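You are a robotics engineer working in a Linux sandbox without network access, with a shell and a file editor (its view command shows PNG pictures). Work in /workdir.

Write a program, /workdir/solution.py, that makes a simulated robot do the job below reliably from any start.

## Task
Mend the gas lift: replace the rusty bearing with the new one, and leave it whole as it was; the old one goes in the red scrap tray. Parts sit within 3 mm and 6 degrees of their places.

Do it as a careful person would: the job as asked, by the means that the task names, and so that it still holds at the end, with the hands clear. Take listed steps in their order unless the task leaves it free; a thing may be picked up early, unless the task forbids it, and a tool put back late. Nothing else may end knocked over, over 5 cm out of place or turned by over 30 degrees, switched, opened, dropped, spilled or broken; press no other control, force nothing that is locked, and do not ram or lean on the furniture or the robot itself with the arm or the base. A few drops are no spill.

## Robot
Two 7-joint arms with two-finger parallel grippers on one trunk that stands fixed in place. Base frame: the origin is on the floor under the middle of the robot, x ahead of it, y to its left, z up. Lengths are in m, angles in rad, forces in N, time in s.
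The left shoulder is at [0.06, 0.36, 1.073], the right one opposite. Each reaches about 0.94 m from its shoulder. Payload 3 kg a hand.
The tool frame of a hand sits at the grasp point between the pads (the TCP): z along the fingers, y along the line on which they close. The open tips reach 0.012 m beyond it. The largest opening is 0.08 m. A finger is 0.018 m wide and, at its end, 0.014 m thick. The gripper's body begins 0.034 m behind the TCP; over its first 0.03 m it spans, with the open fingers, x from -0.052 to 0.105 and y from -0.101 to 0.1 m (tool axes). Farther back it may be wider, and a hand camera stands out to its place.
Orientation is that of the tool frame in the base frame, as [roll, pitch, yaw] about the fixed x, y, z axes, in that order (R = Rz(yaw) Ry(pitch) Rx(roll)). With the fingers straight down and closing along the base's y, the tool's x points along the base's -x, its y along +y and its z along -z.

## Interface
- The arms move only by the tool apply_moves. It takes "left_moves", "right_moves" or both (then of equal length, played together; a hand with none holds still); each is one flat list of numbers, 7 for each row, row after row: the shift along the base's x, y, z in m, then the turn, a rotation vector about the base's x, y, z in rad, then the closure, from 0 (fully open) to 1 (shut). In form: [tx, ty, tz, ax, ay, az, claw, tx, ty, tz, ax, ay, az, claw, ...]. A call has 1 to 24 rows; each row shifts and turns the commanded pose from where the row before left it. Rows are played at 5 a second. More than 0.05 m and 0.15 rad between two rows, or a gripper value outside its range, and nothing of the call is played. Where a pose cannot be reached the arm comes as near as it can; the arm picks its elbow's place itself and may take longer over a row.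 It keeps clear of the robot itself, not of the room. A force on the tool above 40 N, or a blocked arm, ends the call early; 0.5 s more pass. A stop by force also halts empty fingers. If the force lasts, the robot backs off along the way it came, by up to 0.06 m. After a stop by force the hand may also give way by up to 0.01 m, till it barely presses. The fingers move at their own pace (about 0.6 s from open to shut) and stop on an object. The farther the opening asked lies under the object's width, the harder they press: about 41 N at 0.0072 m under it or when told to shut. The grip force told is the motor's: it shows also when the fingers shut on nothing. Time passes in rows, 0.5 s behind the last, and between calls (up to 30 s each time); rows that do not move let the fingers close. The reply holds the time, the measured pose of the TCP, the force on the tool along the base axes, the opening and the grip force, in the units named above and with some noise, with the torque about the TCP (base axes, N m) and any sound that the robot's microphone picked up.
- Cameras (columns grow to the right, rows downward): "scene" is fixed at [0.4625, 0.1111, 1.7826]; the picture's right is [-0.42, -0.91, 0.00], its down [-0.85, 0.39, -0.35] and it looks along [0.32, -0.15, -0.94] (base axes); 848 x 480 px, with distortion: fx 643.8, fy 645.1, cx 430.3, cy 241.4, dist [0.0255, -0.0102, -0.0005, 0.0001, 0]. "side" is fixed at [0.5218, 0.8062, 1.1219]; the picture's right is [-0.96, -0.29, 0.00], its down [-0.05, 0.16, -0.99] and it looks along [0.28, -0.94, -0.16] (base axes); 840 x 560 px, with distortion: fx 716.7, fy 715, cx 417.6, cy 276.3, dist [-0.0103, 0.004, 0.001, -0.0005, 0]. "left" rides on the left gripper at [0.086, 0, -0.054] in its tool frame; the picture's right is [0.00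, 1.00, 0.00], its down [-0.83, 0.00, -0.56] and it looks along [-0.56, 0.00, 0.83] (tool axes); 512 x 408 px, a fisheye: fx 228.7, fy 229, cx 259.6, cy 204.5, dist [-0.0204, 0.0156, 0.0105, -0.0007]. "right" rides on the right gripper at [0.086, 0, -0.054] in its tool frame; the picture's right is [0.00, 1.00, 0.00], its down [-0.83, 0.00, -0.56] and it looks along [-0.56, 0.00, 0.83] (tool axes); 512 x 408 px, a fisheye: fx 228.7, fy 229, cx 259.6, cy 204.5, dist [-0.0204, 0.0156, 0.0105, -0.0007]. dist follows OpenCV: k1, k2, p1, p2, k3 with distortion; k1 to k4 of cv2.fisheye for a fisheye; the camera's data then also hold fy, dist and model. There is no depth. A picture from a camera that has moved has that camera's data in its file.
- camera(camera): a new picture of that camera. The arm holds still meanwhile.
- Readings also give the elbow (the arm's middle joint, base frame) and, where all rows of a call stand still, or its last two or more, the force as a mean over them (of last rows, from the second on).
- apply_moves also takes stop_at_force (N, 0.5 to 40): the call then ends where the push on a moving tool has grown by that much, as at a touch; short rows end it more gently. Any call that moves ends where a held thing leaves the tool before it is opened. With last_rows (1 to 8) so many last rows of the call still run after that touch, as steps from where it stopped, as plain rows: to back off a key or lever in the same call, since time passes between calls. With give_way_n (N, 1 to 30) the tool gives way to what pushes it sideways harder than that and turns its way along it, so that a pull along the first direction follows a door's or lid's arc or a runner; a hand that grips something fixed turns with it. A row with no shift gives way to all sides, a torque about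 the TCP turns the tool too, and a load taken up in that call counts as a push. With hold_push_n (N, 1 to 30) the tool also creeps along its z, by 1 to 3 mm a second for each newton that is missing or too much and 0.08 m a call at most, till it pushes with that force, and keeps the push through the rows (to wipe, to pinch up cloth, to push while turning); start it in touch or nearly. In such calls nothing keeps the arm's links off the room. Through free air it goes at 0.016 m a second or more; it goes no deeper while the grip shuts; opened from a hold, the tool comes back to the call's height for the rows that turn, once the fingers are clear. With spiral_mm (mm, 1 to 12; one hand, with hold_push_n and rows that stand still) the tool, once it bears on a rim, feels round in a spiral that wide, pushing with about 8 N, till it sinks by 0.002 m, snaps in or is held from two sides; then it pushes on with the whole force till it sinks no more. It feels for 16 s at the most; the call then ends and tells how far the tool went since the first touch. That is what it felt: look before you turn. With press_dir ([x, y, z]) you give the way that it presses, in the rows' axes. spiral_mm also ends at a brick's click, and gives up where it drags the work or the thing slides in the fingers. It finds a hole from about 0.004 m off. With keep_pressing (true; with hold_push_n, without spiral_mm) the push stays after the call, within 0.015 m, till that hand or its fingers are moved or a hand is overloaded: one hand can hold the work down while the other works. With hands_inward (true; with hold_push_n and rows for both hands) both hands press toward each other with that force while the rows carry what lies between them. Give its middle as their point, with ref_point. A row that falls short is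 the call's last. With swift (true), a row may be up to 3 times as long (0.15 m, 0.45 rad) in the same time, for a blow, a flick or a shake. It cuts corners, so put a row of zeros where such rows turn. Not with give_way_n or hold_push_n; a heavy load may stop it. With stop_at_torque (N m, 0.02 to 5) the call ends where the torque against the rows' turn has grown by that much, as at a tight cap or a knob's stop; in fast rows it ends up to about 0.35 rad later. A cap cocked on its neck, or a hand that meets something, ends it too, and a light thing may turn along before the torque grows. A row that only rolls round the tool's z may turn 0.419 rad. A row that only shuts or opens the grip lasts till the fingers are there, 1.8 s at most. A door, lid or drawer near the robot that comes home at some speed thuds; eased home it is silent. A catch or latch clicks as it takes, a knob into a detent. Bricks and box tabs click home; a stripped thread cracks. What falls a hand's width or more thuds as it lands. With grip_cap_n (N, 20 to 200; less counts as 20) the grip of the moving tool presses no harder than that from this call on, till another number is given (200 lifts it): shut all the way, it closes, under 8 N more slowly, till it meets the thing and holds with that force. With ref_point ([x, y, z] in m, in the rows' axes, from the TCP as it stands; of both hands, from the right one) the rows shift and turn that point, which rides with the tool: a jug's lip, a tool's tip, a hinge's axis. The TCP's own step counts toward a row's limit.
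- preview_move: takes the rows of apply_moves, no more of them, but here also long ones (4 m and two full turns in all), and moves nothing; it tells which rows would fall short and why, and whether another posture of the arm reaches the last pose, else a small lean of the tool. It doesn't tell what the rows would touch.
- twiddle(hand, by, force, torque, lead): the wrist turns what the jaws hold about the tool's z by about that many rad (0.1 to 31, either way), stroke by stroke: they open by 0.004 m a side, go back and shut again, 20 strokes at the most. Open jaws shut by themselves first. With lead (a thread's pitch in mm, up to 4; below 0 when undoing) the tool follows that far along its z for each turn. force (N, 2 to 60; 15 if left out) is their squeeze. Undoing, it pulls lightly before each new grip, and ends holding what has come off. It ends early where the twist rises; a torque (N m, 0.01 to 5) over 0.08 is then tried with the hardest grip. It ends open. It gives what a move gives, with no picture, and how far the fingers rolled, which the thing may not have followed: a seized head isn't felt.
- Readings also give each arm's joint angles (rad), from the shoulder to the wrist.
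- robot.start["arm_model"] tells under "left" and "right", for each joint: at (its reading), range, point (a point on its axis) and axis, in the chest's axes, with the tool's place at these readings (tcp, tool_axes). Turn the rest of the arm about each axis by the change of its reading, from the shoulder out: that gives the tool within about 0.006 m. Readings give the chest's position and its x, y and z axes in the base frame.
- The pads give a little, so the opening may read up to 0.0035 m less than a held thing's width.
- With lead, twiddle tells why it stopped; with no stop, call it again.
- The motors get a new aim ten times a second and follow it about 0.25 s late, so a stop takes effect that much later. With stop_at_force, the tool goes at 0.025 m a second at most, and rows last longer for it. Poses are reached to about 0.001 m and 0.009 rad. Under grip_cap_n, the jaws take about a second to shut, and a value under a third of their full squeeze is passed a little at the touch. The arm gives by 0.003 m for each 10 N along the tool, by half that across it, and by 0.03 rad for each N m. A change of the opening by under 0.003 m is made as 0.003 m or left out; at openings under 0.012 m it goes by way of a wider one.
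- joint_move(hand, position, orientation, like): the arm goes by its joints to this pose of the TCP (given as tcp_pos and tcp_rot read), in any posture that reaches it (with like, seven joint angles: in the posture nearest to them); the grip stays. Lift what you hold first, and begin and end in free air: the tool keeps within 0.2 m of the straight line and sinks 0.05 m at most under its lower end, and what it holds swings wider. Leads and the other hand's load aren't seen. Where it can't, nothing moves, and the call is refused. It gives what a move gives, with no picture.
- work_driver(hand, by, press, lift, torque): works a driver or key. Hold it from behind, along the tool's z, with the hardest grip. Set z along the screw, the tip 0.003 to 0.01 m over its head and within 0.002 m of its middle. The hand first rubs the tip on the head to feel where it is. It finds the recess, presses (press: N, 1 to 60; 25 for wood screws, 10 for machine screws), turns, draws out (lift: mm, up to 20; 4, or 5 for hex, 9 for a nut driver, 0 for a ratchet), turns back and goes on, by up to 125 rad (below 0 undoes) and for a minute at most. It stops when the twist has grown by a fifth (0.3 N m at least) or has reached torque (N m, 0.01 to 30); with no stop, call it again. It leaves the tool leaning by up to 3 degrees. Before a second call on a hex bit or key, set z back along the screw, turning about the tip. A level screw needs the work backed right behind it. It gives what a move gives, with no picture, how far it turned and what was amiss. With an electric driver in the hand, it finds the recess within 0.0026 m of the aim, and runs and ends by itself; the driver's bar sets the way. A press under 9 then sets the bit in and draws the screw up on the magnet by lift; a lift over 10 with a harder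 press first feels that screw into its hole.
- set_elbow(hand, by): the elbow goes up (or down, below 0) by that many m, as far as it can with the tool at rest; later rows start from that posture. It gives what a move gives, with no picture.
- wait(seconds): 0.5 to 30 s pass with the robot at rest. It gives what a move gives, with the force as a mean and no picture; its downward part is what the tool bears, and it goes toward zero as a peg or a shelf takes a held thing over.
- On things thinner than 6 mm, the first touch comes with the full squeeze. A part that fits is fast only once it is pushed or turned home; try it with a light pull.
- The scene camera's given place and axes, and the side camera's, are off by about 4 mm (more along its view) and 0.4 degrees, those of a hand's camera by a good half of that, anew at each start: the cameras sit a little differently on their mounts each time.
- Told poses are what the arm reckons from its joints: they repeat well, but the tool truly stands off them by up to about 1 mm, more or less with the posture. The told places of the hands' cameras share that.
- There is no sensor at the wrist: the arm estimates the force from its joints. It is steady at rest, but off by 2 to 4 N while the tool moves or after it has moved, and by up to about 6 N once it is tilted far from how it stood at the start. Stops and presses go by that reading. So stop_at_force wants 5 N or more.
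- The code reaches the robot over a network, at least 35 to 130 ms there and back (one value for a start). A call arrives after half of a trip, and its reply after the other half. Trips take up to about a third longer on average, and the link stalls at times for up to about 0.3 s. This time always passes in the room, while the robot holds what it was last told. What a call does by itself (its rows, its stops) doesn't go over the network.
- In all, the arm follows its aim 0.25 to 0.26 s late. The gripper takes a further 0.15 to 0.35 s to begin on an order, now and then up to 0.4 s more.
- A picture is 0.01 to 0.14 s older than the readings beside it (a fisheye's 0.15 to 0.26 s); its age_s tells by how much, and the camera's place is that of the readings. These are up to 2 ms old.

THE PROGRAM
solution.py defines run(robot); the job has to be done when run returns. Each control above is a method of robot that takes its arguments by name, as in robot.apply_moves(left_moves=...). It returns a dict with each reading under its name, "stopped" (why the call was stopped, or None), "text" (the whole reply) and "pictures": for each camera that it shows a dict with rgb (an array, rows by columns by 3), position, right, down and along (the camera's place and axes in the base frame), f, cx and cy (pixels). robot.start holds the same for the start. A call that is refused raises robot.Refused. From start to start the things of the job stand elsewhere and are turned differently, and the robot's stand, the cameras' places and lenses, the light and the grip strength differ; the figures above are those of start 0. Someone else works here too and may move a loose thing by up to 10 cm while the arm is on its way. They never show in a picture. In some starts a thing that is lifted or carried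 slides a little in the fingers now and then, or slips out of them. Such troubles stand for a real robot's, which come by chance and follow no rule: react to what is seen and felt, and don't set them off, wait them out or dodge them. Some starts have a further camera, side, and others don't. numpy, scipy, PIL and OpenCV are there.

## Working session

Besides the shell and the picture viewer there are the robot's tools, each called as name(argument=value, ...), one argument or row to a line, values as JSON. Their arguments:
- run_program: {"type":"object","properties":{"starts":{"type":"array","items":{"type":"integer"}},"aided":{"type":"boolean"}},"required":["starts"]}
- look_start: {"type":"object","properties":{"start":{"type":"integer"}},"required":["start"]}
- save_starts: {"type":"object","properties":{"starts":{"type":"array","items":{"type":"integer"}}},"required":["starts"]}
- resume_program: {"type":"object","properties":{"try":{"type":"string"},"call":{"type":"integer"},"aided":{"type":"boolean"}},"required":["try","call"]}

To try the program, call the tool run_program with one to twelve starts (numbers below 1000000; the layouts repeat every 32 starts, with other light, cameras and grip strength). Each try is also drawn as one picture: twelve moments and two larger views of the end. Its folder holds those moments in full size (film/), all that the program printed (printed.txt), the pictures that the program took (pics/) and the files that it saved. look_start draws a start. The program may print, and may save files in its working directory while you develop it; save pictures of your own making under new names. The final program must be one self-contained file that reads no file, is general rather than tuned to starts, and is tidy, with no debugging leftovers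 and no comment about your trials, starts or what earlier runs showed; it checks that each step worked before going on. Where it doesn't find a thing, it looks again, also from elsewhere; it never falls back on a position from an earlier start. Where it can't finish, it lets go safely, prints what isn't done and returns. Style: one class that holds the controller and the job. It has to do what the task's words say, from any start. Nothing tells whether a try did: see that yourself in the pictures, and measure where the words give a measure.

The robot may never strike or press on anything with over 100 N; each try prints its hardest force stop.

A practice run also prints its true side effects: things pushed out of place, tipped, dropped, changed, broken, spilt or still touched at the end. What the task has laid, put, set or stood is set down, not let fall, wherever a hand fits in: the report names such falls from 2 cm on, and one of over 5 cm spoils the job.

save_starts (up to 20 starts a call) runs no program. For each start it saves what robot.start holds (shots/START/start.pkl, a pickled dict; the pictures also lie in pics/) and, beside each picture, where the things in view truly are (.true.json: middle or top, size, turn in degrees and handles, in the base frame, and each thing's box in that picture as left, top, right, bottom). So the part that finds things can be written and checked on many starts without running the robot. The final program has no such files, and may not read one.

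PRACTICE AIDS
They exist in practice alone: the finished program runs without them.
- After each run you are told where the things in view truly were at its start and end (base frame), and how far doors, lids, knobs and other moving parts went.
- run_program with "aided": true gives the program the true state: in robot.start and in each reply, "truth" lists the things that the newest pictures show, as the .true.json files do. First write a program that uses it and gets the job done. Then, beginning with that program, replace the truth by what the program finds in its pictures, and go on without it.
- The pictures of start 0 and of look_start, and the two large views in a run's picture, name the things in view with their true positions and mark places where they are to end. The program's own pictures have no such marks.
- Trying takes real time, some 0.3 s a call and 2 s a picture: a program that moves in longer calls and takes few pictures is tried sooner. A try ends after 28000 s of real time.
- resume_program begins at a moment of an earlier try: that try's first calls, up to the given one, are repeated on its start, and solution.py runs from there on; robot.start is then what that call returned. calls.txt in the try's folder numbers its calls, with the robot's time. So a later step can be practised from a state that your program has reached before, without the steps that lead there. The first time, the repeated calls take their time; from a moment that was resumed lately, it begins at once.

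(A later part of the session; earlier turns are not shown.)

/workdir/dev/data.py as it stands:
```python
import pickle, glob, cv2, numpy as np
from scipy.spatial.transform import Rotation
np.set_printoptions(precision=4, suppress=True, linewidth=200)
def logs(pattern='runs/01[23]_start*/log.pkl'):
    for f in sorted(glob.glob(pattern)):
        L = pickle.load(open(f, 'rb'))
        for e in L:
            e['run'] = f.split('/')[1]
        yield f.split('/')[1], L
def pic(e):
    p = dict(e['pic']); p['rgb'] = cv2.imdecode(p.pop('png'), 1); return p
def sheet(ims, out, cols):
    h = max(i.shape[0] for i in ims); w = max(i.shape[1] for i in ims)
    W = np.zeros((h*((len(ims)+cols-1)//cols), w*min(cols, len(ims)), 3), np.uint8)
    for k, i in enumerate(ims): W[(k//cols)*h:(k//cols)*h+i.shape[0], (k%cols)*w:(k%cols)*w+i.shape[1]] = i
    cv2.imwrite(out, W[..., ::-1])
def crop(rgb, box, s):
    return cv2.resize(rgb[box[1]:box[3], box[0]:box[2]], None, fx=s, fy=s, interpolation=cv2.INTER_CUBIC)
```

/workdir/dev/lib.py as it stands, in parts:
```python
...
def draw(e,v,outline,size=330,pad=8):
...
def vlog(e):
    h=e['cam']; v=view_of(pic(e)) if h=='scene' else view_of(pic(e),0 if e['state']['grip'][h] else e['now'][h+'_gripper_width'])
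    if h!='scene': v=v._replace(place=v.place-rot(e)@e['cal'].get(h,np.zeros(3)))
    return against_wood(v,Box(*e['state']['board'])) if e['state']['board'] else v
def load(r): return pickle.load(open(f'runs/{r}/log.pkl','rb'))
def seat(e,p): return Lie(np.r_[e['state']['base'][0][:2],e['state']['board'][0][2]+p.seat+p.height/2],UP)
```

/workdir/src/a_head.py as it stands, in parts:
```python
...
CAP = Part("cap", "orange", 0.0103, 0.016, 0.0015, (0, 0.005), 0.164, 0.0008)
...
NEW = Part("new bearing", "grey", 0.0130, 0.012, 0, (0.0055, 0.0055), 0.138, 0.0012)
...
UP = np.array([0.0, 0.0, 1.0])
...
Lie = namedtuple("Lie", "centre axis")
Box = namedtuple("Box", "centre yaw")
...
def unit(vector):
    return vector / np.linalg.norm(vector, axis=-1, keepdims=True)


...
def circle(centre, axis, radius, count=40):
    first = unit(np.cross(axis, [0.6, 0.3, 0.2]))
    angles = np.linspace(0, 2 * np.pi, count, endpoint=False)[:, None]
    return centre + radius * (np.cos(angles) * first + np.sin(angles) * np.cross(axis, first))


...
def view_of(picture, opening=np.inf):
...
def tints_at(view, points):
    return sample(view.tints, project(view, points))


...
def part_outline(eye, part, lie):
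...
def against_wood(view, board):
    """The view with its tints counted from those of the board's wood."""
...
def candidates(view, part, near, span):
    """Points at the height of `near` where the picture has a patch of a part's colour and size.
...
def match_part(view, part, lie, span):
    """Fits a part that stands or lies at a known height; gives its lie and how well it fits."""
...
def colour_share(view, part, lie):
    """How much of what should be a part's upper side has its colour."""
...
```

run_program(
  starts=[0,4,5,11,12,13,14,15],
  aided=true,
)

```text
start 0: the program ran to its end; ended at 282 s after 189 calls; force stops 0; side effects: none; picture: runs/015_start0/film.png
truly, at the start (base frame, m): clamped gas cylinder middle [0.803, 0.082, 0.834], turned -70.0 degrees; new bearing middle [0.729, -0.057, 0.755], turned -92.0 degrees; lift column middle [0.803, 0.082, 0.851], turned -70.0 degrees; nylon washer middle [0.803, 0.082, 0.908], turned -70.0 degrees; retaining cap middle [0.803, 0.082, 0.921], turned -70.0 degrees; red scrap tray top [0.716, -0.176, 0.753], turned 166.0 degrees
truly, at the end (base frame, m): clamped gas cylinder middle [0.803, 0.082, 0.834], turned -70.0 degrees; new bearing middle [0.803, 0.082, 0.893], turned -81.0 degrees; lift column middle [0.803, 0.082, 0.851], turned -68.0 degrees; nylon washer middle [0.803, 0.082, 0.908], turned -68.0 degrees; retaining cap middle [0.803, 0.082, 0.921], turned -69.0 degrees; rusty bearing middle [0.716, -0.174, 0.759], turned -78.0 degrees; red scrap tray top [0.716, -0.176, 0.753], turned 166.0 degrees
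0.7695] floor 0.7443
  [16 t=28] shift [0.  0.  4.6] base [0.8038 0.0821 0.7741] floor 0.7489
  [21 t=32] on_rod cap 0.69 [-0.1  0.1] err [ 0.7  0.2 -0.1] tilt 0
  [25 t=39] left [0.8039 0.0817 0.9671] F [0.8, -0.4, 0.2] ['heard: pop']   
  [32 t=50] spot cap 0.03 True [0.78, 0.13, 0.12] [0.8087 0.2398 0.7569] [0. 0. 1.] err [ 0.7 -0.2 -0.1] tilt 0
  [36 t=54] on_rod washer 0.82 [-0.1  0. ] err [ 1.6  0.3 -0.1] tilt 0
  [47 t=72] spot washer 0.03 True [0.71] [0.748  0.2324 0.7529] [0. 0. 1.] err [ 1.   0.4 -0.1] tilt 0
  [51 t=78] on_rod column 0.76 [-0.2  0.1] err [1.5 0.4 0.4] tilt 0
  [63 t=99] spot column 0.03 True [0.74] [0.8816 0.2275 0.8014] [0. 0. 1.] err [ 0.6 -0.5  0.4] tilt 0
  [67 t=104] on_rod rusty bearing 0.41 [ 1.6 -0.8] err [ 3.3 -0.5 -0.1] tilt 0
  [79 t=121] spot rusty bearing 0.03 True [0.74] [0.6891 0.0157 0.7549] [0. 0. 1.] err [ 1.1 -0.3 -0.1] tilt 0
  [85 t=133] cal right [ 4.2649 -0.2386 -6.1542]
  [89 t=138] spot rusty bearing 0.03 True [0.78] [0.6882 0.0162 0.7549] [0. 0. 1.] err [ 0.2  0.2 -0.1] tilt 0
  [97 t=149] tray right [ 0.7157 -0.1752  0.7692] [-0.3  0.8 16.2]
  [104 t=157] spot rusty bearing 0.03 True [0.72] [ 0.7169 -0.1731  0.7589] [0. 0. 1.] err [ 0.9  0.9 -0.1] tilt 0
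  [108 t=161] tray right [ 0.716  -0.1754  0.7695] [-0.   0.6 16.5]
  [114 t=174] spot new bearing 0.03 True [0.63] [ 0.7304 -0.0571  0.7549] [0. 0. 1.] err [ 1.4 -0.1 -0.1] tilt 0
  [118 t=180] put_on new bearing [-2.5 -0.   9.7]
  [125 t=191] on_rod new bearing 0.48 [-0.5 -0.3] err [ 0.2 -0.  -0.1] tilt 0
  [129 t=195] spot column 0.03 True [0.71] [0.8815 0.2277 0.8014] [0. 0. 1.] err [ 0.5 -0.3  0.4] tilt 0
  [133 t=202] put_on column [-10.4  -0.   40.1]
  [141 t=220] on_rod column 0.79 [ 0.3 -0.3] err [ 1.  -0.   0.4] tilt 0
  [145 t=225] spot washer 0.03 True [0.69] [0.7479 0.2325 0.7529] [0. 0. 1.] err [ 0.9  0.5 -0.1] tilt 0
  [149 t=232] put_on washer [-3.  -0.  10.4]
  [156 t=242] on_rod washer 0.78 [-0.6  0.4] err [ 1.1 -0.3 -0.1] tilt 0
  [160 t=246] spot cap 0.03 True [0.76, 0.15, 0.13] [0.8087 0.2396 0.7569] [0. 0. 1.] err [ 0.7 -0.4 -0.1] tilt 0
  [164 t=253] put_on cap [-1.9  0.   6.1]
  [177 t=268] left [0.8041 0.0818 0.9258] F [-7.5, 2.9, 27.2] ['heard: snap']   
  [181 t=272] press 28.1/4 28.0/7 28.0/10 28.0/13 27.9/16 27.9/18 27.9/21 27.8/24 27.6/26 25.8/27 25.9/2 25.9/-1 25.9/-4 26.0/-1
  [185 t=276] on_rod cap 0.67 [ 0.2 -0.1] err [ 0.8  0.2 -0.1] tilt 0
The gas lift is mended, and the rusty bearing is in the tray.
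END 281.8 cpu 3

start 4: the program ran to its end; ended at 246 s after 164 calls; force stops 0; side effects: none; picture: runs/015_start4/film.png
truly, at the start (base frame, m): clamped gas cylinder middle [0.687, 0.248, 0.834], turned -141.0 degrees; new bearing middle [0.668, 0.049, 0.755], turned -13.0 degrees; lift column middle [0.687, 0.248, 0.851], turned -141.0 degrees; nylon washer middle [0.687, 0.248, 0.908], turned -141.0 degrees; retaining cap middle [0.687, 0.248, 0.921], turned -141.0 degrees; red scrap tray top [0.742, 0.003, 0.753], turned -89.0 degrees
truly, at the end (base frame, m): clamped gas cylinder middle [0.687, 0.248, 0.834], turned -141.0 degrees; new bearing middle [0.687, 0.249, 0.893], turned -7.0 degrees; lift column middle [0.687, 0.248, 0.851], turned -145.0 degrees; nylon washer middle [0.687, 0.249, 0.908], turned -152.0 degrees; retaining cap middle [0.687, 0.248, 0.921], turned -142.0 degrees; rusty bearing middle [0.742, 0.004, 0.759], turned -165.0 degrees; red scrap tray top [0.742, 0.003, 0.753], turned -89.0 degrees
07 ]
  [13 t=22] shift [ 6.8  3.3 -0.2] base [0.6872 0.2496 0.7687] floor 0.7510
  [16 t=28] shift [-0.  -0.  -2.1] base [0.6872 0.2496 0.7666] floor 0.7489
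  [21 t=32] on_rod cap 0.66 [ 0.6 -0.3] err [ 0.8  1.3 -0.1] tilt 0
  [25 t=39] left [0.6889 0.2493 0.9678] F [-0.8, 0.1, -0.5] ['heard: pop']   
  [32 t=49] spot cap 0.03 True [0.79, 0.14, 0.04] [0.6905 0.4163 0.7569] [0. 0. 1.] err [ 0.5  1.3 -0.1] tilt 0
  [36 t=54] on_rod washer 0.88 [-0.5  0.2] err [ 0.4  0.5 -0.1] tilt 0
  [47 t=71] spot washer 0.03 True [0.78] [0.6296 0.3951 0.7529] [0. 0. 1.] err [ 0.6  1.1 -0.1] tilt 0
  [51 t=76] on_rod column 0.74 [-0.   0.1] err [0.8 0.4 0.4] tilt 0
  [62 t=96] spot column 0.03 True [0.7] [0.7525 0.3766 0.8014] [0. 0. 1.] err [0.5 0.6 0.4] tilt 0
  [66 t=99] on_rod rusty bearing 0.51 [-0.6  0.4] err [ 0.2  0.7 -0.1] tilt 0
  [75 t=112] tray left [0.742  0.0045 0.7689] [ 0.   1.5 15.9]
  [82 t=121] spot rusty bearing 0.03 True [0.74] [0.7428 0.0049 0.7589] [0. 0. 1.] err [ 0.8  0.9 -0.1] tilt 0
  [86 t=124] tray left [0.7421 0.0044 0.7692] [ 0.1  1.4 16.2]
  [90 t=128] spot new bearing 0.03 True [0.62] [0.6685 0.0506 0.7549] [0. 0. 1.] err [ 0.5  1.6 -0.1] tilt 0
  [94 t=135] put_on new bearing [-3.5  0.   8.8]
  [98 t=152] left [0.6886 0.2485 0.9025] F [-1.1, 0.6, 2.7] [] SPIRAL it sank and bears again, or is held from two sides; the comm 
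  [102 t=156] on_rod new bearing 0.55 [-0.7  0. ] err [ 0.1  1.4 -0.1] tilt 0
  [106 t=160] spot column 0.03 True [0.71] [0.7525 0.3765 0.8014] [0. 0. 1.] err [0.5 0.5 0.4] tilt 0
  [110 t=167] put_on column [-10.4  -0.   39.3]
  [115 t=186] left [0.6877 0.2481 0.8919] F [0.0, 0.4, -2.7] [] SPIRAL it sank and bears again, or is held from two sides; the comm 
  [119 t=189] on_rod column 0.73 [-0.2 -0.4] err [0.7 0.9 0.4] tilt 0
  [123 t=194] spot washer 0.03 True [0.82] [0.6294 0.3954 0.7529] [0. 0. 1.] err [ 0.4  1.4 -0.1] tilt 0
  [127 t=200] put_on washer [-2.5 -0.  10.1]
  [134 t=211] on_rod washer 0.87 [0.1 0.4] err [ 0.9  0.8 -0.1] tilt 0
  [138 t=216] spot cap 0.03 True [0.78, 0.27, 0.03] [0.6904 0.4162 0.7569] [0. 0. 1.] err [ 0.4  1.2 -0.1] tilt 0
  [142 t=222] put_on cap [-1.4  0.   6.4]
  [152 t=234] left [0.6875 0.2488 0.9258] F [-6.0, 1.5, 22.2] ['heard: snap']   
  [156 t=238] press 27.9/4 27.8/8 27.8/11 27.7/15 27.7/19 27.5/22 25.8/22 25.9/1 25.9/-1 25.9/-5 25.9/1
  [160 t=241] on_rod cap 0.64 [-0.  0.] err [ 0.8  1.4 -0.1] tilt 0
The gas lift is mended, and the rusty bearing is in the tray.
END 245.8 cpu 3

start 5: the program ran to its end; ended at 228 s after 162 calls; force stops 0; side effects: none; picture: runs/015_start5/film.png
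truly, at the start (base frame, m): clamped gas cylinder middle [0.749, 0.125, 0.834], turned -130.0 degrees; new bearing middle [0.65, -0.061, 0.755], turned -48.0 degrees; lift column middle [0.749, 0.125, 0.851], turned -130.0 degrees; nylon washer middle [0.749, 0.125, 0.908], turned -130.0 degrees; retaining cap middle [0.749, 0.125, 0.921], turned -130.0 degrees; red scrap tray top [0.759, -0.079, 0.753], turned -92.0 degrees
truly, at the end (base frame, m): clamped gas cylinder middle [0.749, 0.125, 0.834], turned -130.0 degrees; new bearing middle [0.749, 0.126, 0.893], turned -31.0 degrees; lift column middle [0.749, 0.126, 0.851], turned -125.0 degrees; nylon washer middle [0.749, 0.126, 0.908], turned -128.0 degrees; retaining cap middle [0.749, 0.125, 0.921], turned -129.0 degrees; rusty bearing middle [0.759, -0.077, 0.759], turned -141.0 degrees; red scrap tray top [0.759, -0.079, 0.753], turned -93.0 degrees
  [6 t=13] spot new bearing 0.3 True [0.72, 0.21, 0.19] [ 0.6488 -0.053   0.7553] [0. 0. 1.] err [-1.2  8.   0.3] tilt 0
  [10 t=19] cal left [ 0.2105 -1.2463  0.9259]
  [13 t=22] shift [ 4.  -6.4 -1.7] base [0.7522 0.1271 0.7692] floor 0.7476
  [16 t=27] shift [0.  0.  1.1] base [0.7522 0.1271 0.7702] floor 0.7487
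  [21 t=31] on_rod cap 0.64 [-1.2 -1.2] err [ 2.   0.9 -0.3] tilt 0
  [25 t=39] left [0.751  0.1264 0.9672] F [-1.7, 0.8, -0.1] ['heard: pop']   
  [32 t=49] spot cap 0.03 True [0.77, 0.26, 0.18] [0.744  0.2889 0.7567] [0. 0. 1.] err [ 2.   0.9 -0.3] tilt 0
  [36 t=53] on_rod washer 0.78 [-0.1 -0.1] err [ 1.9  0.8 -0.3] tilt 0
  [47 t=69] spot washer 0.03 True [0.73] [0.6893 0.2519 0.7527] [0. 0. 1.] err [ 1.3  0.9 -0.3] tilt 0
  [51 t=74] on_rod column 0.72 [0.2 0.2] err [2.2 1.1 0.2] tilt 0
  [63 t=94] spot column 0.03 True [0.72] [0.8146 0.2754 0.8012] [0. 0. 1.] err [1.6 1.4 0.2] tilt 0
  [67 t=99] on_rod rusty bearing 0.43 [1.4 0.2] err [ 3.4  0.  -0.3] tilt 0
  [76 t=111] tray left [ 0.7608 -0.0781  0.769 ] [ 1.8  0.9 16. ]
  [83 t=119] spot rusty bearing 0.03 True [0.71] [ 0.7613 -0.0766  0.7587] [0. 0. 1.] err [ 2.3  0.4 -0.3] tilt 0
  [87 t=123] tray left [ 0.7612 -0.0782  0.7692] [ 2.2  0.8 16.2]
  [91 t=127] spot new bearing 0.03 True [0.56] [ 0.6524 -0.0604  0.7547] [0. 0. 1.] err [ 2.4  0.6 -0.3] tilt 0
  [95 t=134] put_on new bearing [-1.2 -0.   9.2]
  [102 t=145] on_rod new bearing 0.49 [0.1 0.9] err [ 2.1  0.8 -0.3] tilt 0
  [106 t=149] spot column 0.03 True [0.69] [0.8145 0.2753 0.8012] [0. 0. 1.] err [1.5 1.3 0.2] tilt 0
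  [110 t=157] put_on column [-10.3  -0.   39.5]
  [118 t=173] on_rod column 0.76 [0.4 0.5] err [2.4 0.4 0.2] tilt 0
  [122 t=178] spot washer 0.03 True [0.69] [0.6895 0.2522 0.7527] [0. 0. 1.] err [ 1.5  1.2 -0.3] tilt 0
  [126 t=184] put_on washer [-2.1 -0.  10.1]
  [133 t=194] on_rod washer 0.81 [-0.4  0.5] err [ 1.6  0.4 -0.3] tilt 0
  [137 t=199] spot cap 0.03 True [0.8, 0.14, 0.11] [0.7441 0.2891 0.7567] [0. 0. 1.] err [ 2.1  1.1 -0.3] tilt 0
  [141 t=205] put_on cap [-0.8  0.   6.2]
  [149 t=215] left [0.7498 0.1251 0.9264] F [-3.4, 0.3, 14.0] ['heard: snap']   
  [154 t=220] press 27.6/4 27.6/7 27.6/9 27.6/12 26.4/14 26.4/2 26.4/-1 26.5/-3 26.5/-6 26.5/0
  [158 t=223] on_rod cap 0.62 [-0. -0.] err [ 2.   0.9 -0.3] tilt 0
The gas lift is mended, and the rusty bearing is in the tray.
END 228.1 cpu 3

start 11: the program ran to its end; ended at 288 s after 187 calls; force stops 0; side effects: none; picture: runs/015_start11/film.png
truly, at the start (base frame, m): clamped gas cylinder middle [0.745, 0.143, 0.834], turned -90.0 degrees; new bearing middle [0.675, -0.123, 0.755], turned -156.0 degrees; lift column middle [0.745, 0.143, 0.851], turned -90.0 degrees; nylon washer middle [0.745, 0.143, 0.908], turned -90.0 degrees; retaining cap middle [0.745, 0.143, 0.921], turned -90.0 degrees; red scrap tray top [0.699, -0.031, 0.753], turned 93.0 degrees; scrap tray middle [0.699, -0.031, 0.76], turned 93.0 degrees
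truly, at the end (base frame, m): clamped gas cylinder middle [0.745, 0.143, 0.834], turned -90.0 degrees; new bearing middle [0.745, 0.143, 0.893], turned -42.0 degrees; lift column middle [0.744, 0.143, 0.851], turned -92.0 degrees; nylon washer middle [0.744, 0.143, 0.908], turned -90.0 degrees; retaining cap middle [0.745, 0.143, 0.921], turned -91.0 degrees; rusty bearing middle [0.698, -0.03, 0.759], turned -104.0 degrees; red scrap tray top [0.699, -0.031, 0.753], turned 93.0 degrees
21 t=32] on_rod cap 0.64 [ 0.2 -0.2] err [ 1.3 -0.6  0.5] tilt 0
  [25 t=40] left [0.7469 0.1428 0.9683] F [-1.7, -1.0, -1.7] ['heard: pop']   
  [32 t=51] spot cap 0.03 True [0.82, 0.14, 0.07] [0.7362 0.2946 0.7575] [0. 0. 1.] err [ 1.2 -0.4  0.5] tilt 0
  [36 t=56] on_rod washer 0.85 [-0.2  0.3] err [ 2.1 -0.3  0.5] tilt 0
  [47 t=73] spot washer 0.03 True [0.81] [0.6753 0.2972 0.7535] [0. 0. 1.] err [2.3 0.2 0.5] tilt 0
  [51 t=78] on_rod column 0.72 [0.1 0.2] err [ 2.4 -0.4  1. ] tilt 0
  [62 t=98] spot column 0.03 True [0.7] [0.8081 0.2927 0.802 ] [0. 0. 1.] err [2.1 0.7 1. ] tilt 0
  [66 t=102] on_rod rusty bearing 0.48 [ 1.5 -0.2] err [ 3.7 -0.8  0.5] tilt 0
  [75 t=114] tray left [ 0.6994 -0.0314  0.7686] [ 0.4 -0.4 15.6]
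  [82 t=123] spot rusty bearing 0.03 True [0.73] [ 0.699  -0.0312  0.7595] [0. 0. 1.] err [ 1.  -1.2  0.5] tilt 0
  [86 t=126] tray left [ 0.6997 -0.0318  0.7689] [ 0.7 -0.8 15.9]
  [92 t=137] cal right [ 0.3671 -0.245  -5.0955]
  [96 t=144] spot new bearing 0.03 True [0.56] [ 0.6735 -0.1241  0.7555] [0. 0. 1.] err [-1.5 -1.1  0.5] tilt 0
  [107 t=163] spot new bearing 0.03 True [0.81] [ 0.6247 -0.1589  0.7555] [0. 0. 1.] err [0.7 1.1 0.5] tilt 0
  [113 t=177] spot new bearing 0.03 True [0.71] [ 0.6253 -0.1611  0.7555] [0. 0. 1.] err [ 1.3 -1.1  0.5] tilt 0
  [117 t=184] put_on new bearing [-1.9  0.   8.3]
  [124 t=196] on_rod new bearing 0.5 [0.4 0.9] err [1.7 0.3 0.5] tilt 0
  [128 t=200] spot column 0.03 True [0.71] [0.808  0.2927 0.802 ] [0. 0. 1.] err [2.  0.7 1. ] tilt 0
  [132 t=208] put_on column [-11.7   0.   39.4]
  [137 t=224] left [0.747  0.1426 0.8931] F [-0.8, -0.8, -3.8] [] SPIRAL it sank and bears again, or is held from two sides; the comm 
  [141 t=229] on_rod column 0.72 [-0.4  0.4] err [ 1.9 -0.3  1. ] tilt 0
  [145 t=233] spot washer 0.03 True [0.81] [0.6751 0.2971 0.7535] [0. 0. 1.] err [2.1 0.1 0.5] tilt 0
  [149 t=240] put_on washer [-1.9  0.  10.3]
  [156 t=250] on_rod washer 0.91 [-0.4  0.6] err [ 1.9 -0.   0.5] tilt 0
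  [160 t=255] spot cap 0.03 True [0.84, 0.13, 0.12] [0.7363 0.2945 0.7575] [0. 0. 1.] err [ 1.3 -0.5  0.5] tilt 0
  [164 t=262] put_on cap [-0.4  0.   6.3]
  [175 t=275] left [0.7454 0.1431 0.9274] F [-4.4, 2.6, 23.8] ['heard: snap']   
  [179 t=278] press 28.6/3 28.6/6 28.5/9 28.5/12 28.5/15 28.4/18 28.3/22 27.4/24 27.4/-0 27.4/-3 27.4/-5 27.4/-1
  [183 t=282] on_rod cap 0.61 [0.1 0.4] err [ 1.4 -0.2  0.5] tilt 0
The gas lift is mended, and the rusty bearing is in the tray.
END 287.4 cpu 4

start 12: the program ran to its end; ended at 301 s after 197 calls; force stops 0; side effects: none; picture: runs/015_start12/film.png
truly, at the start (base frame, m): clamped gas cylinder middle [0.705, 0.054, 0.834], turned -113.0 degrees; new bearing middle [0.659, -0.229, 0.755], turned 96.0 degrees; lift column middle [0.705, 0.054, 0.851], turned -113.0 degrees; nylon washer middle [0.705, 0.054, 0.908], turned -113.0 degrees; retaining cap middle [0.705, 0.054, 0.921], turned -113.0 degrees; red scrap tray top [0.746, -0.251, 0.753], turned -94.0 degrees; scrap tray middle [0.746, -0.251, 0.76], turned -94.0 degrees
truly, at the end (base frame, m): clamped gas cylinder middle [0.705, 0.054, 0.834], turned -113.0 degrees; new bearing middle [0.705, 0.054, 0.893], turned 118.0 degrees; lift column middle [0.704, 0.055, 0.851], turned -112.0 degrees; nylon washer middle [0.705, 0.054, 0.908], turned -108.0 degrees; retaining cap middle [0.705, 0.054, 0.921], turned -113.0 degrees; rusty bearing middle [0.746, -0.249, 0.759], turned -125.0 degrees; red scrap tray top [0.746, -0.247, 0.753], turned -94.0 degrees
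t cap 0.03 True [0.8, 0.15, 0.13] [0.707  0.204  0.7568] [0. 0. 1.] err [ 1.  -1.  -0.2] tilt 0
  [46 t=72] on_rod washer 0.85 [0.4 0.5] err [ 0.5 -1.7 -0.2] tilt 0
  [57 t=88] spot washer 0.03 True [0.75, 0.27] [0.6485 0.2119 0.7528] [0. 0. 1.] err [ 0.5 -1.1 -0.2] tilt 0
  [61 t=93] on_rod column 0.77 [0.4 0.4] err [ 0.5 -1.7  0.3] tilt 0
  [73 t=114] spot column 0.03 True [0.73] [0.7799 0.1998 0.8013] [0. 0. 1.] err [ 0.9 -1.2  0.3] tilt 0
  [77 t=118] on_rod rusty bearing 0.43 [1.1 0.1] err [ 1.3 -2.  -0.2] tilt 0
  [89 t=136] spot rusty bearing 0.03 True [0.77] [ 0.6493 -0.1093  0.7548] [0. 0. 1.] err [ 0.3 -1.3 -0.2] tilt 0
  [95 t=148] cal right [ 1.4936  1.93   -1.8409]
  [99 t=153] spot rusty bearing 0.03 True [0.79] [ 0.6498 -0.1076  0.7548] [0. 0. 1.] err [ 0.8  0.4 -0.2] tilt 0
  [107 t=164] tray right [ 0.7462 -0.2503  0.7693] [ 0.2  0.7 16.3]
  [114 t=173] spot rusty bearing 0.03 True [0.66] [ 0.7472 -0.2485  0.7588] [0. 0. 1.] err [ 1.2  0.5 -0.2] tilt 0
  [118 t=176] tray right [ 0.7465 -0.2467  0.769 ] [ 0.5  0.3 16. ]
  [124 t=189] spot new bearing 0.03 True [0.71] [ 0.6595 -0.2302  0.7548] [0. 0. 1.] err [ 0.5 -1.2 -0.2] tilt 0
  [128 t=196] put_on new bearing [-5.5  0.   7.3]
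  [132 t=208] left [0.708  0.0513 0.9015] F [-2.5, -0.2, 1.4] [] SPIRAL it sank and bears again, or is held from two sides; the comm 
  [136 t=212] on_rod new bearing 0.62 [0.4 0.5] err [ 0.6 -0.6 -0.2] tilt 0
  [140 t=216] spot column 0.03 True [0.74] [0.7798 0.1999 0.8013] [0. 0. 1.] err [ 0.8 -1.1  0.3] tilt 0
  [144 t=224] put_on column [-10.6   0.   38.9]
  [149 t=240] left [0.7045 0.053  0.8916] F [-0.7, -2.4, -2.8] [] SPIRAL it sank and bears again, or is held from two sides; the comm 
  [153 t=245] on_rod column 0.74 [-0.2  0.3] err [ 0.9 -1.8  0.3] tilt 0
  [157 t=249] spot washer 0.03 True [0.8, 0.28, 0.21] [0.6486 0.2116 0.7528] [0. 0. 1.] err [ 0.6 -1.4 -0.2] tilt 0
  [161 t=256] put_on washer [-3.1  0.  10.2]
  [168 t=266] on_rod washer 0.85 [-0.2  0.3] err [ 1.  -0.8 -0.2] tilt 0
  [172 t=270] spot cap 0.03 True [0.82, 0.17, 0.13] [0.7069 0.2038 0.7568] [0. 0. 1.] err [ 0.9 -1.2 -0.2] tilt 0
  [176 t=277] put_on cap [-2.  -0.   6.1]
  [185 t=288] left [0.7052 0.0524 0.9267] F [-8.2, 2.7, 19.4] ['heard: snap']   
  [189 t=292] press 27.9/4 27.9/7 28.0/10 28.0/14 27.9/17 26.7/19 26.8/1 26.8/-2 26.8/-7 26.8/-2
  [193 t=295] on_rod cap 0.69 [0.4 0.2] err [ 0.5 -0.9 -0.2] tilt 0
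The gas lift is mended, and the rusty bearing is in the tray.
END 300.5 cpu 3

start 13: the program ran to its end; ended at 239 s after 164 calls; force stops 0; side effects: none; picture: runs/015_start13/film.png
truly, at the start (base frame, m): clamped gas cylinder middle [0.826, 0.138, 0.834], turned -117.0 degrees; new bearing middle [0.721, 0.016, 0.755], turned -180.0 degrees; lift column middle [0.826, 0.138, 0.851], turned -117.0 degrees; nylon washer middle [0.826, 0.138, 0.908], turned -117.0 degrees; retaining cap middle [0.826, 0.138, 0.921], turned -117.0 degrees; red scrap tray top [0.739, -0.108, 0.753], turned 179.0 degrees; scrap tray middle [0.739, -0.108, 0.76], turned 179.0 degrees
truly, at the end (base frame, m): clamped gas cylinder middle [0.826, 0.139, 0.834], turned -117.0 degrees; new bearing middle [0.826, 0.139, 0.893], turned -168.0 degrees; lift column middle [0.825, 0.139, 0.851], turned -121.0 degrees; nylon washer middle [0.826, 0.138, 0.908], turned -120.0 degrees; retaining cap middle [0.826, 0.139, 0.921], turned -120.0 degrees; rusty bearing middle [0.74, -0.106, 0.759], turned -141.0 degrees; red scrap tray top [0.739, -0.107, 0.753], turned 179.0 degrees
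shift [ 3.6 -2.3 -9.7] base [0.8281 0.1392 0.7687] floor 0.7419
  [16 t=26] shift [0.  0.  6.8] base [0.8281 0.1392 0.7756] floor 0.7488
  [21 t=30] on_rod cap 0.62 [-0. -1.] err [ 2.1  0.3 -0.2] tilt 0
  [25 t=38] left [0.8281 0.1388 0.9675] F [0.1, -0.9, -0.6] ['heard: pop']   
  [32 t=49] spot cap 0.03 True [0.74, 0.17, 0.12] [0.8137 0.3075 0.7568] [0. 0. 1.] err [ 1.7 -0.5 -0.2] tilt 0
  [36 t=54] on_rod washer 0.82 [-0.6  0.6] err [ 2.4 -0.2 -0.2] tilt 0
  [47 t=72] spot washer 0.03 True [0.7] [0.8841 0.3397 0.7528] [0. 0. 1.] err [ 1.1 -0.3 -0.2] tilt 0
  [51 t=77] on_rod column 0.67 [-0.2  0.2] err [ 1.9 -0.5  0.3] tilt 0
  [62 t=96] spot column 0.03 True [0.63] [0.7506 0.2685 0.8013] [0. 0. 1.] err [1.6 0.5 0.3] tilt 0
  [66 t=100] on_rod rusty bearing 0.45 [1.5 0.2] err [ 3.6 -0.5 -0.2] tilt 0
  [75 t=112] tray left [ 0.7412 -0.1079  0.7682] [ 2.2 -0.9 15.2]
  [82 t=120] spot rusty bearing 0.03 True [0.66] [ 0.7425 -0.1067  0.7588] [0. 0. 1.] err [ 2.5 -0.7 -0.2] tilt 0
  [86 t=123] tray left [ 0.7407 -0.108   0.7683] [ 1.7 -1.  15.3]
  [90 t=127] spot new bearing 0.03 True [0.65] [0.7231 0.0158 0.7548] [0. 0. 1.] err [ 2.1 -0.2 -0.2] tilt 0
  [94 t=133] put_on new bearing [-2.6  0.   8.9]
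  [101 t=144] on_rod new bearing 0.43 [-1.  1.] err [ 1.1  0.3 -0.2] tilt 0
  [105 t=148] spot column 0.03 True [0.63] [0.7507 0.2683 0.8013] [0. 0. 1.] err [1.7 0.3 0.3] tilt 0
  [109 t=155] put_on column [-10.7   0.   39.2]
  [113 t=172] left [0.8272 0.1387 0.8916] F [0.1, -2.1, -1.1] [] SPIRAL it sank and bears again, or is held from two sides; the comm 
  [117 t=176] on_rod column 0.66 [-0.3  0.8] err [2.8 0.1 0.3] tilt 0
  [121 t=182] spot washer 0.03 True [0.74] [0.8843 0.3398 0.7528] [0. 0. 1.] err [ 1.3 -0.2 -0.2] tilt 0
  [125 t=188] put_on washer [-2.2 -0.   9.8]
  [132 t=198] on_rod washer 0.83 [-0.3 -0.3] err [ 1.8 -0.1 -0.2] tilt 0
  [136 t=203] spot cap 0.03 True [0.75, 0.13, 0.04] [0.8137 0.3073 0.7568] [0. 0. 1.] err [ 1.7 -0.7 -0.2] tilt 0
  [140 t=209] put_on cap [-1.7 -0.   6.3]
  [144 t=221] left [0.8269 0.1384 0.9283] F [0.1, -1.0, 0.5] [] SPIRAL it sank and bears again, or is held from two sides; the comm 
  [151 t=226] left [0.8274 0.1382 0.927 ] F [-4.1, -0.6, 18.4] ['heard: snap']   
  [156 t=230] press 28.2/3 28.2/5 28.1/8 28.1/10 28.1/13 28.0/16 27.0/18 27.0/1 27.1/-1 27.1/-4 27.1/-5 27.1/1
  [160 t=234] on_rod cap 0.6 [-0.3  0. ] err [ 1.8 -0.7 -0.2] tilt 0
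The gas lift is mended, and the rusty bearing is in the tray.
END 239.2 cpu 3

start 14: the program ran to its end; ended at 39 s after 22 calls; force stops 0; side effects: none; picture: runs/015_start14/film.png
truly, at the start (base frame, m): clamped gas cylinder middle [0.704, -0.011, 0.834], turned -62.0 degrees; new bearing middle [0.659, -0.165, 0.755], turned -177.0 degrees; lift column middle [0.704, -0.011, 0.851], turned -62.0 degrees; nylon washer middle [0.704, -0.011, 0.908], turned -62.0 degrees; retaining cap middle [0.704, -0.011, 0.921], turned -62.0 degrees; red scrap tray top [0.735, -0.217, 0.753], turned -92.0 degrees
truly, at the end (base frame, m): clamped gas cylinder middle [0.704, -0.011, 0.834], turned -62.0 degrees; new bearing middle [0.659, -0.165, 0.755], turned -177.0 degrees; lift column middle [0.704, -0.011, 0.851], turned -62.0 degrees; nylon washer middle [0.704, -0.011, 0.908], turned -62.0 degrees; retaining cap middle [0.704, -0.011, 0.921], turned -62.0 degrees; red scrap tray top [0.735, -0.217, 0.753], turned -92.0 degrees
  [6 t=14] spot new bearing 0.3 True [0.63, 0.11] [ 0.6618 -0.168   0.747 ] [0. 0. 1.] err [ 2.8 -3.  -8. ] tilt 0
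  [10 t=21] cal left [ 0.1235 -2.94   -1.3182]
  [13 t=25] shift [ 0.8  1.4 -2.1] base [ 0.7059 -0.0119  0.7688] floor 0.7388
Not done: the cap is not felt where it was seen
END 39.0 cpu 1

start 15: the program ran to its end; ended at 190 s after 129 calls; force stops 0; side effects: none; picture: runs/015_start15/film.png
truly, at the start (base frame, m): clamped gas cylinder middle [0.738, 0.072, 0.834], turned -107.0 degrees; new bearing middle [0.662, -0.047, 0.755], turned -89.0 degrees; lift column middle [0.738, 0.072, 0.851], turned -107.0 degrees; nylon washer middle [0.738, 0.072, 0.908], turned -107.0 degrees; retaining cap middle [0.738, 0.072, 0.921], turned -107.0 degrees; red scrap tray top [0.773, -0.111, 0.753], turned -89.0 degrees
truly, at the end (base frame, m): clamped gas cylinder middle [0.738, 0.072, 0.834], turned -107.0 degrees; rubber bumper middle [0.737, 0.072, 0.875], turned -107.0 degrees; brass spacer middle [0.737, 0.072, 0.885], turned -107.0 degrees; new bearing middle [0.662, -0.047, 0.755], turned -89.0 degrees; lift column middle [0.814, 0.205, 0.801], turned -95.0 degrees; nylon washer middle [0.783, 0.273, 0.753], turned -88.0 degrees; retaining cap middle [0.722, 0.223, 0.757], turned -109.0 degrees; rusty bearing middle [0.771, -0.109, 0.759], turned -110.0 degrees; red scrap tray top [0.773, -0.11, 0.753], turned -89.0 degrees
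  [6 t=14] spot new bearing 0.3 False [0.18, 0.17, 0.12]
  [10 t=20] cal left [ 2.4844 -0.0112 -2.0618]
  [13 t=23] shift [-3.9  4.1 -1.8] base [0.7376 0.0729 0.7675] floor 0.7431
  [16 t=28] shift [0.  0.  5.9] base [0.7376 0.0729 0.7734] floor 0.7490
  [27 t=39] on_rod new bearing 0.2 [-5.4 -3.3] err [ 70.1 116.6 138. ] tilt 0
  [37 t=53] spot new bearing 0.1 True [0.69, 0.56, 0.53] [0.7158 0.0498 0.782 ] [-0.99  0.13  0.  ] err [53.8 96.8 27. ] tilt 0
  [41 t=58] on_rod cap 0.63 [ 1.1 -1.9] err [ 0.6 -1.  -0. ] tilt 0
  [45 t=65] left [0.7374 0.0702 0.9681] F [-0.6, -0.4, -0.3] ['heard: pop']   
  [52 t=75] spot cap 0.03 True [0.74, 0.14, 0.12] [0.7226 0.2228 0.757 ] [0. 0. 1.] err [ 0.6 -0.2 -0. ] tilt 0
  [56 t=81] on_rod washer 0.85 [-0.5  0.3] err [ 1.1 -0.7 -0. ] tilt 0
  [67 t=98] spot washer 0.03 True [0.73] [0.7841 0.2734 0.753 ] [0. 0. 1.] err [ 1.1  0.4 -0. ] tilt 0
  [71 t=103] on_rod column 0.7 [-0.3  0.2] err [ 1.3 -0.8  0.5] tilt 0
  [82 t=123] spot column 0.03 True [0.65] [0.8152 0.205  0.8015] [0. 0. 1.] err [ 1.2 -0.   0.5] tilt 0
  [86 t=127] on_rod rusty bearing 0.45 [ 1.  -0.5] err [ 2.7 -1.5 -0. ] tilt 0
  [98 t=145] spot rusty bearing 0.03 True [0.84] [ 0.6553 -0.1053  0.755 ] [0. 0. 1.] err [ 0.3 -0.3 -0. ] tilt 0
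  [104 t=158] cal right [ 3.2749 -2.4475 -5.0162]
  [108 t=163] spot rusty bearing 0.03 True [0.79] [ 0.656  -0.1044  0.755 ] [0. 0. 1.] err [ 1.   0.6 -0. ] tilt 0
  [116 t=173] tray right [ 0.7729 -0.1108  0.7681] [-0.1  0.2 15.1]
  [123 t=182] spot rusty bearing 0.03 True [0.66] [ 0.772  -0.1083  0.759 ] [0. 0. 1.] err [ 1.   0.7 -0. ] tilt 0
  [127 t=185] tray right [ 0.7734 -0.1107  0.7683] [ 0.4 -0.7 15.3]
Not done: lying
END 190.1 cpu 4
```

```bash
cd /workdir; head -12 runs/015_start12/printed.txt | cut -c1-170; cat > /tmp/a.py <<'E'
exec(open('dev/lib.py').read())
ims=[]
L=load('015_start15'); e=L[0]; v=against_wood(view_of(pic(e)),Box(*L[1]['state']['board'])); c=np.array(L[-1]['truth']['new bearing']['centre'])+[.004,-.004,0]
l,s=match_part(v,NEW,Lie(c,UP),.008); print(s,colour_share(v,NEW,l),np.median(tints_at(v,circle(l.centre+UP*.006,UP,.009)),0)); ims.append(draw(e,v,part_outline(v.place,NEW,l),pad=12))
for e in L:
    if 'search' in e['by'] and e['cam']!='scene':
        v=vlog(e); l=Lie(np.array([0.7158,0.0498,0.782]),unit(np.array([-.99,.13,0]))); ims.append(draw(e,v,part_outline(v.place,NEW,l),pad=30)); ims.append(cv2.resize(pic(e)['rgb'],(414,330)))
L=load('015_start12')
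for e in L[:5]:
    print(e['by'])
    if e['tag']=='grip_top': v=vlog(e); ims.append(draw(e,v,part_outline(v.place,CAP,seat(e,CAP)),pad=30))
sheet(ims,'v/a.png',4)
E
python3 /tmp/a.py
```

```text
  [6 t=14] spot new bearing 0.3 True [0.61, 0.2, 0.19] [ 0.6602 -0.2314  0.7568] [0. 0. 1.] err [ 1.2 -2.4  1.8] tilt 0
  [10 t=20] cal left [ 3.6922  1.8422 -4.0644]
  [13 t=23] shift [-1.3  0.4  2.6] base [0.7052 0.0538 0.7694] floor 0.7534
  [16 t=29] shift [-0.  -0.  -4.6] base [0.7052 0.0538 0.7648] floor 0.7488
  [21 t=33] on_rod cap 0.65 [-0.  -0.9] err [ 0.2 -1.1 -0.2] tilt 0
  [25 t=41] left [0.7062 0.0533 0.9683] F [-1.3, -1.2, -1.0] ['heard: pop']   
Trying again: the cap did not come to rest where it should
  [35 t=56] spot cap 0.03 True [0.8, 0.15, 0.13] [0.707  0.204  0.7568] [0. 0. 1.] err [ 1.  -1.  -0.2] tilt 0
  [46 t=72] on_rod washer 0.85 [0.4 0.5] err [ 0.5 -1.7 -0.2] tilt 0
  [57 t=88] spot washer 0.03 True [0.75, 0.27] [0.6485 0.2119 0.7528] [0. 0. 1.] err [ 0.5 -1.1 -0.2] tilt 0
  [61 t=93] on_rod column 0.77 [0.4 0.4] err [ 0.5 -1.7  0.3] tilt 0
  [73 t=114] spot column 0.03 True [0.73] [0.7799 0.1998 0.8013] [0. 0. 1.] err [ 0.9 -1.2  0.3] tilt 0
0.6799899085424607 1.0 [-0.1368  0.2803 -0.2493]
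['wide_views', 'survey', 'run', 'run', '<module>']
['calibrate', 'calibrate', 'use', 'survey', 'run']
['look_down', 'find_lift', 'survey', 'run']
['grip_top', 'advance', 'run', 'run']
['see_loose', 'set_down', 'park', 'free_hands']
```

View /workdir/v/a.png

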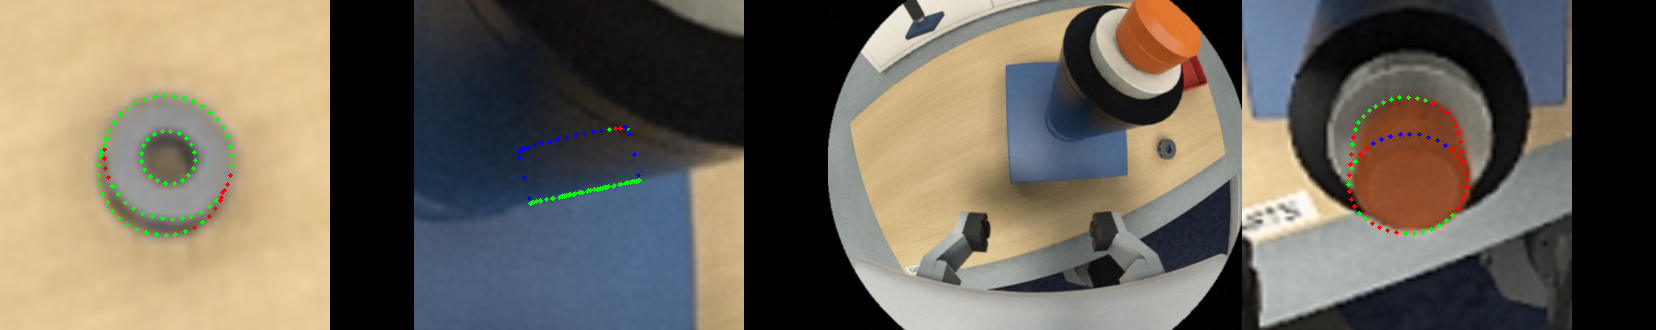

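```bash
cd /workdir; sed -n 26,31p runs/015_start12/calls.txt | cut -c1-260; ls runs/015_start12; cat > /tmp/a.py <<'E'
exec(open('dev/lib.py').read())
L=load('015_start15'); e=L[0]; b=Box(*L[1]['state']['board']); v=against_wood(view_of(pic(e)),b)
for p,_ in candidates(v,NEW,b.centre+UP*.008,.3): print(p)
E
python3 /tmp/a.py
```

```text
26 42.6 s apply_moves
27 44.4 s apply_moves
28 45.9 s apply_moves
29 48.0 s wait
30 48.9 s apply_moves
31 52.0 s apply_moves
calls.txt
film
film.png
log.pkl
pics
printed.txt
solution.py
[1.0501 0.2571 0.7529]
[1.0221 0.0351 0.7529]
[0.9881 0.2011 0.7529]
[ 0.6681 -0.0509  0.7529]
[ 0.9081 -0.0849  0.7529]
[ 1.0501 -0.1529  0.7529]
[1.0341 0.1511 0.7529]
[ 0.9101 -0.0569  0.7529]
```

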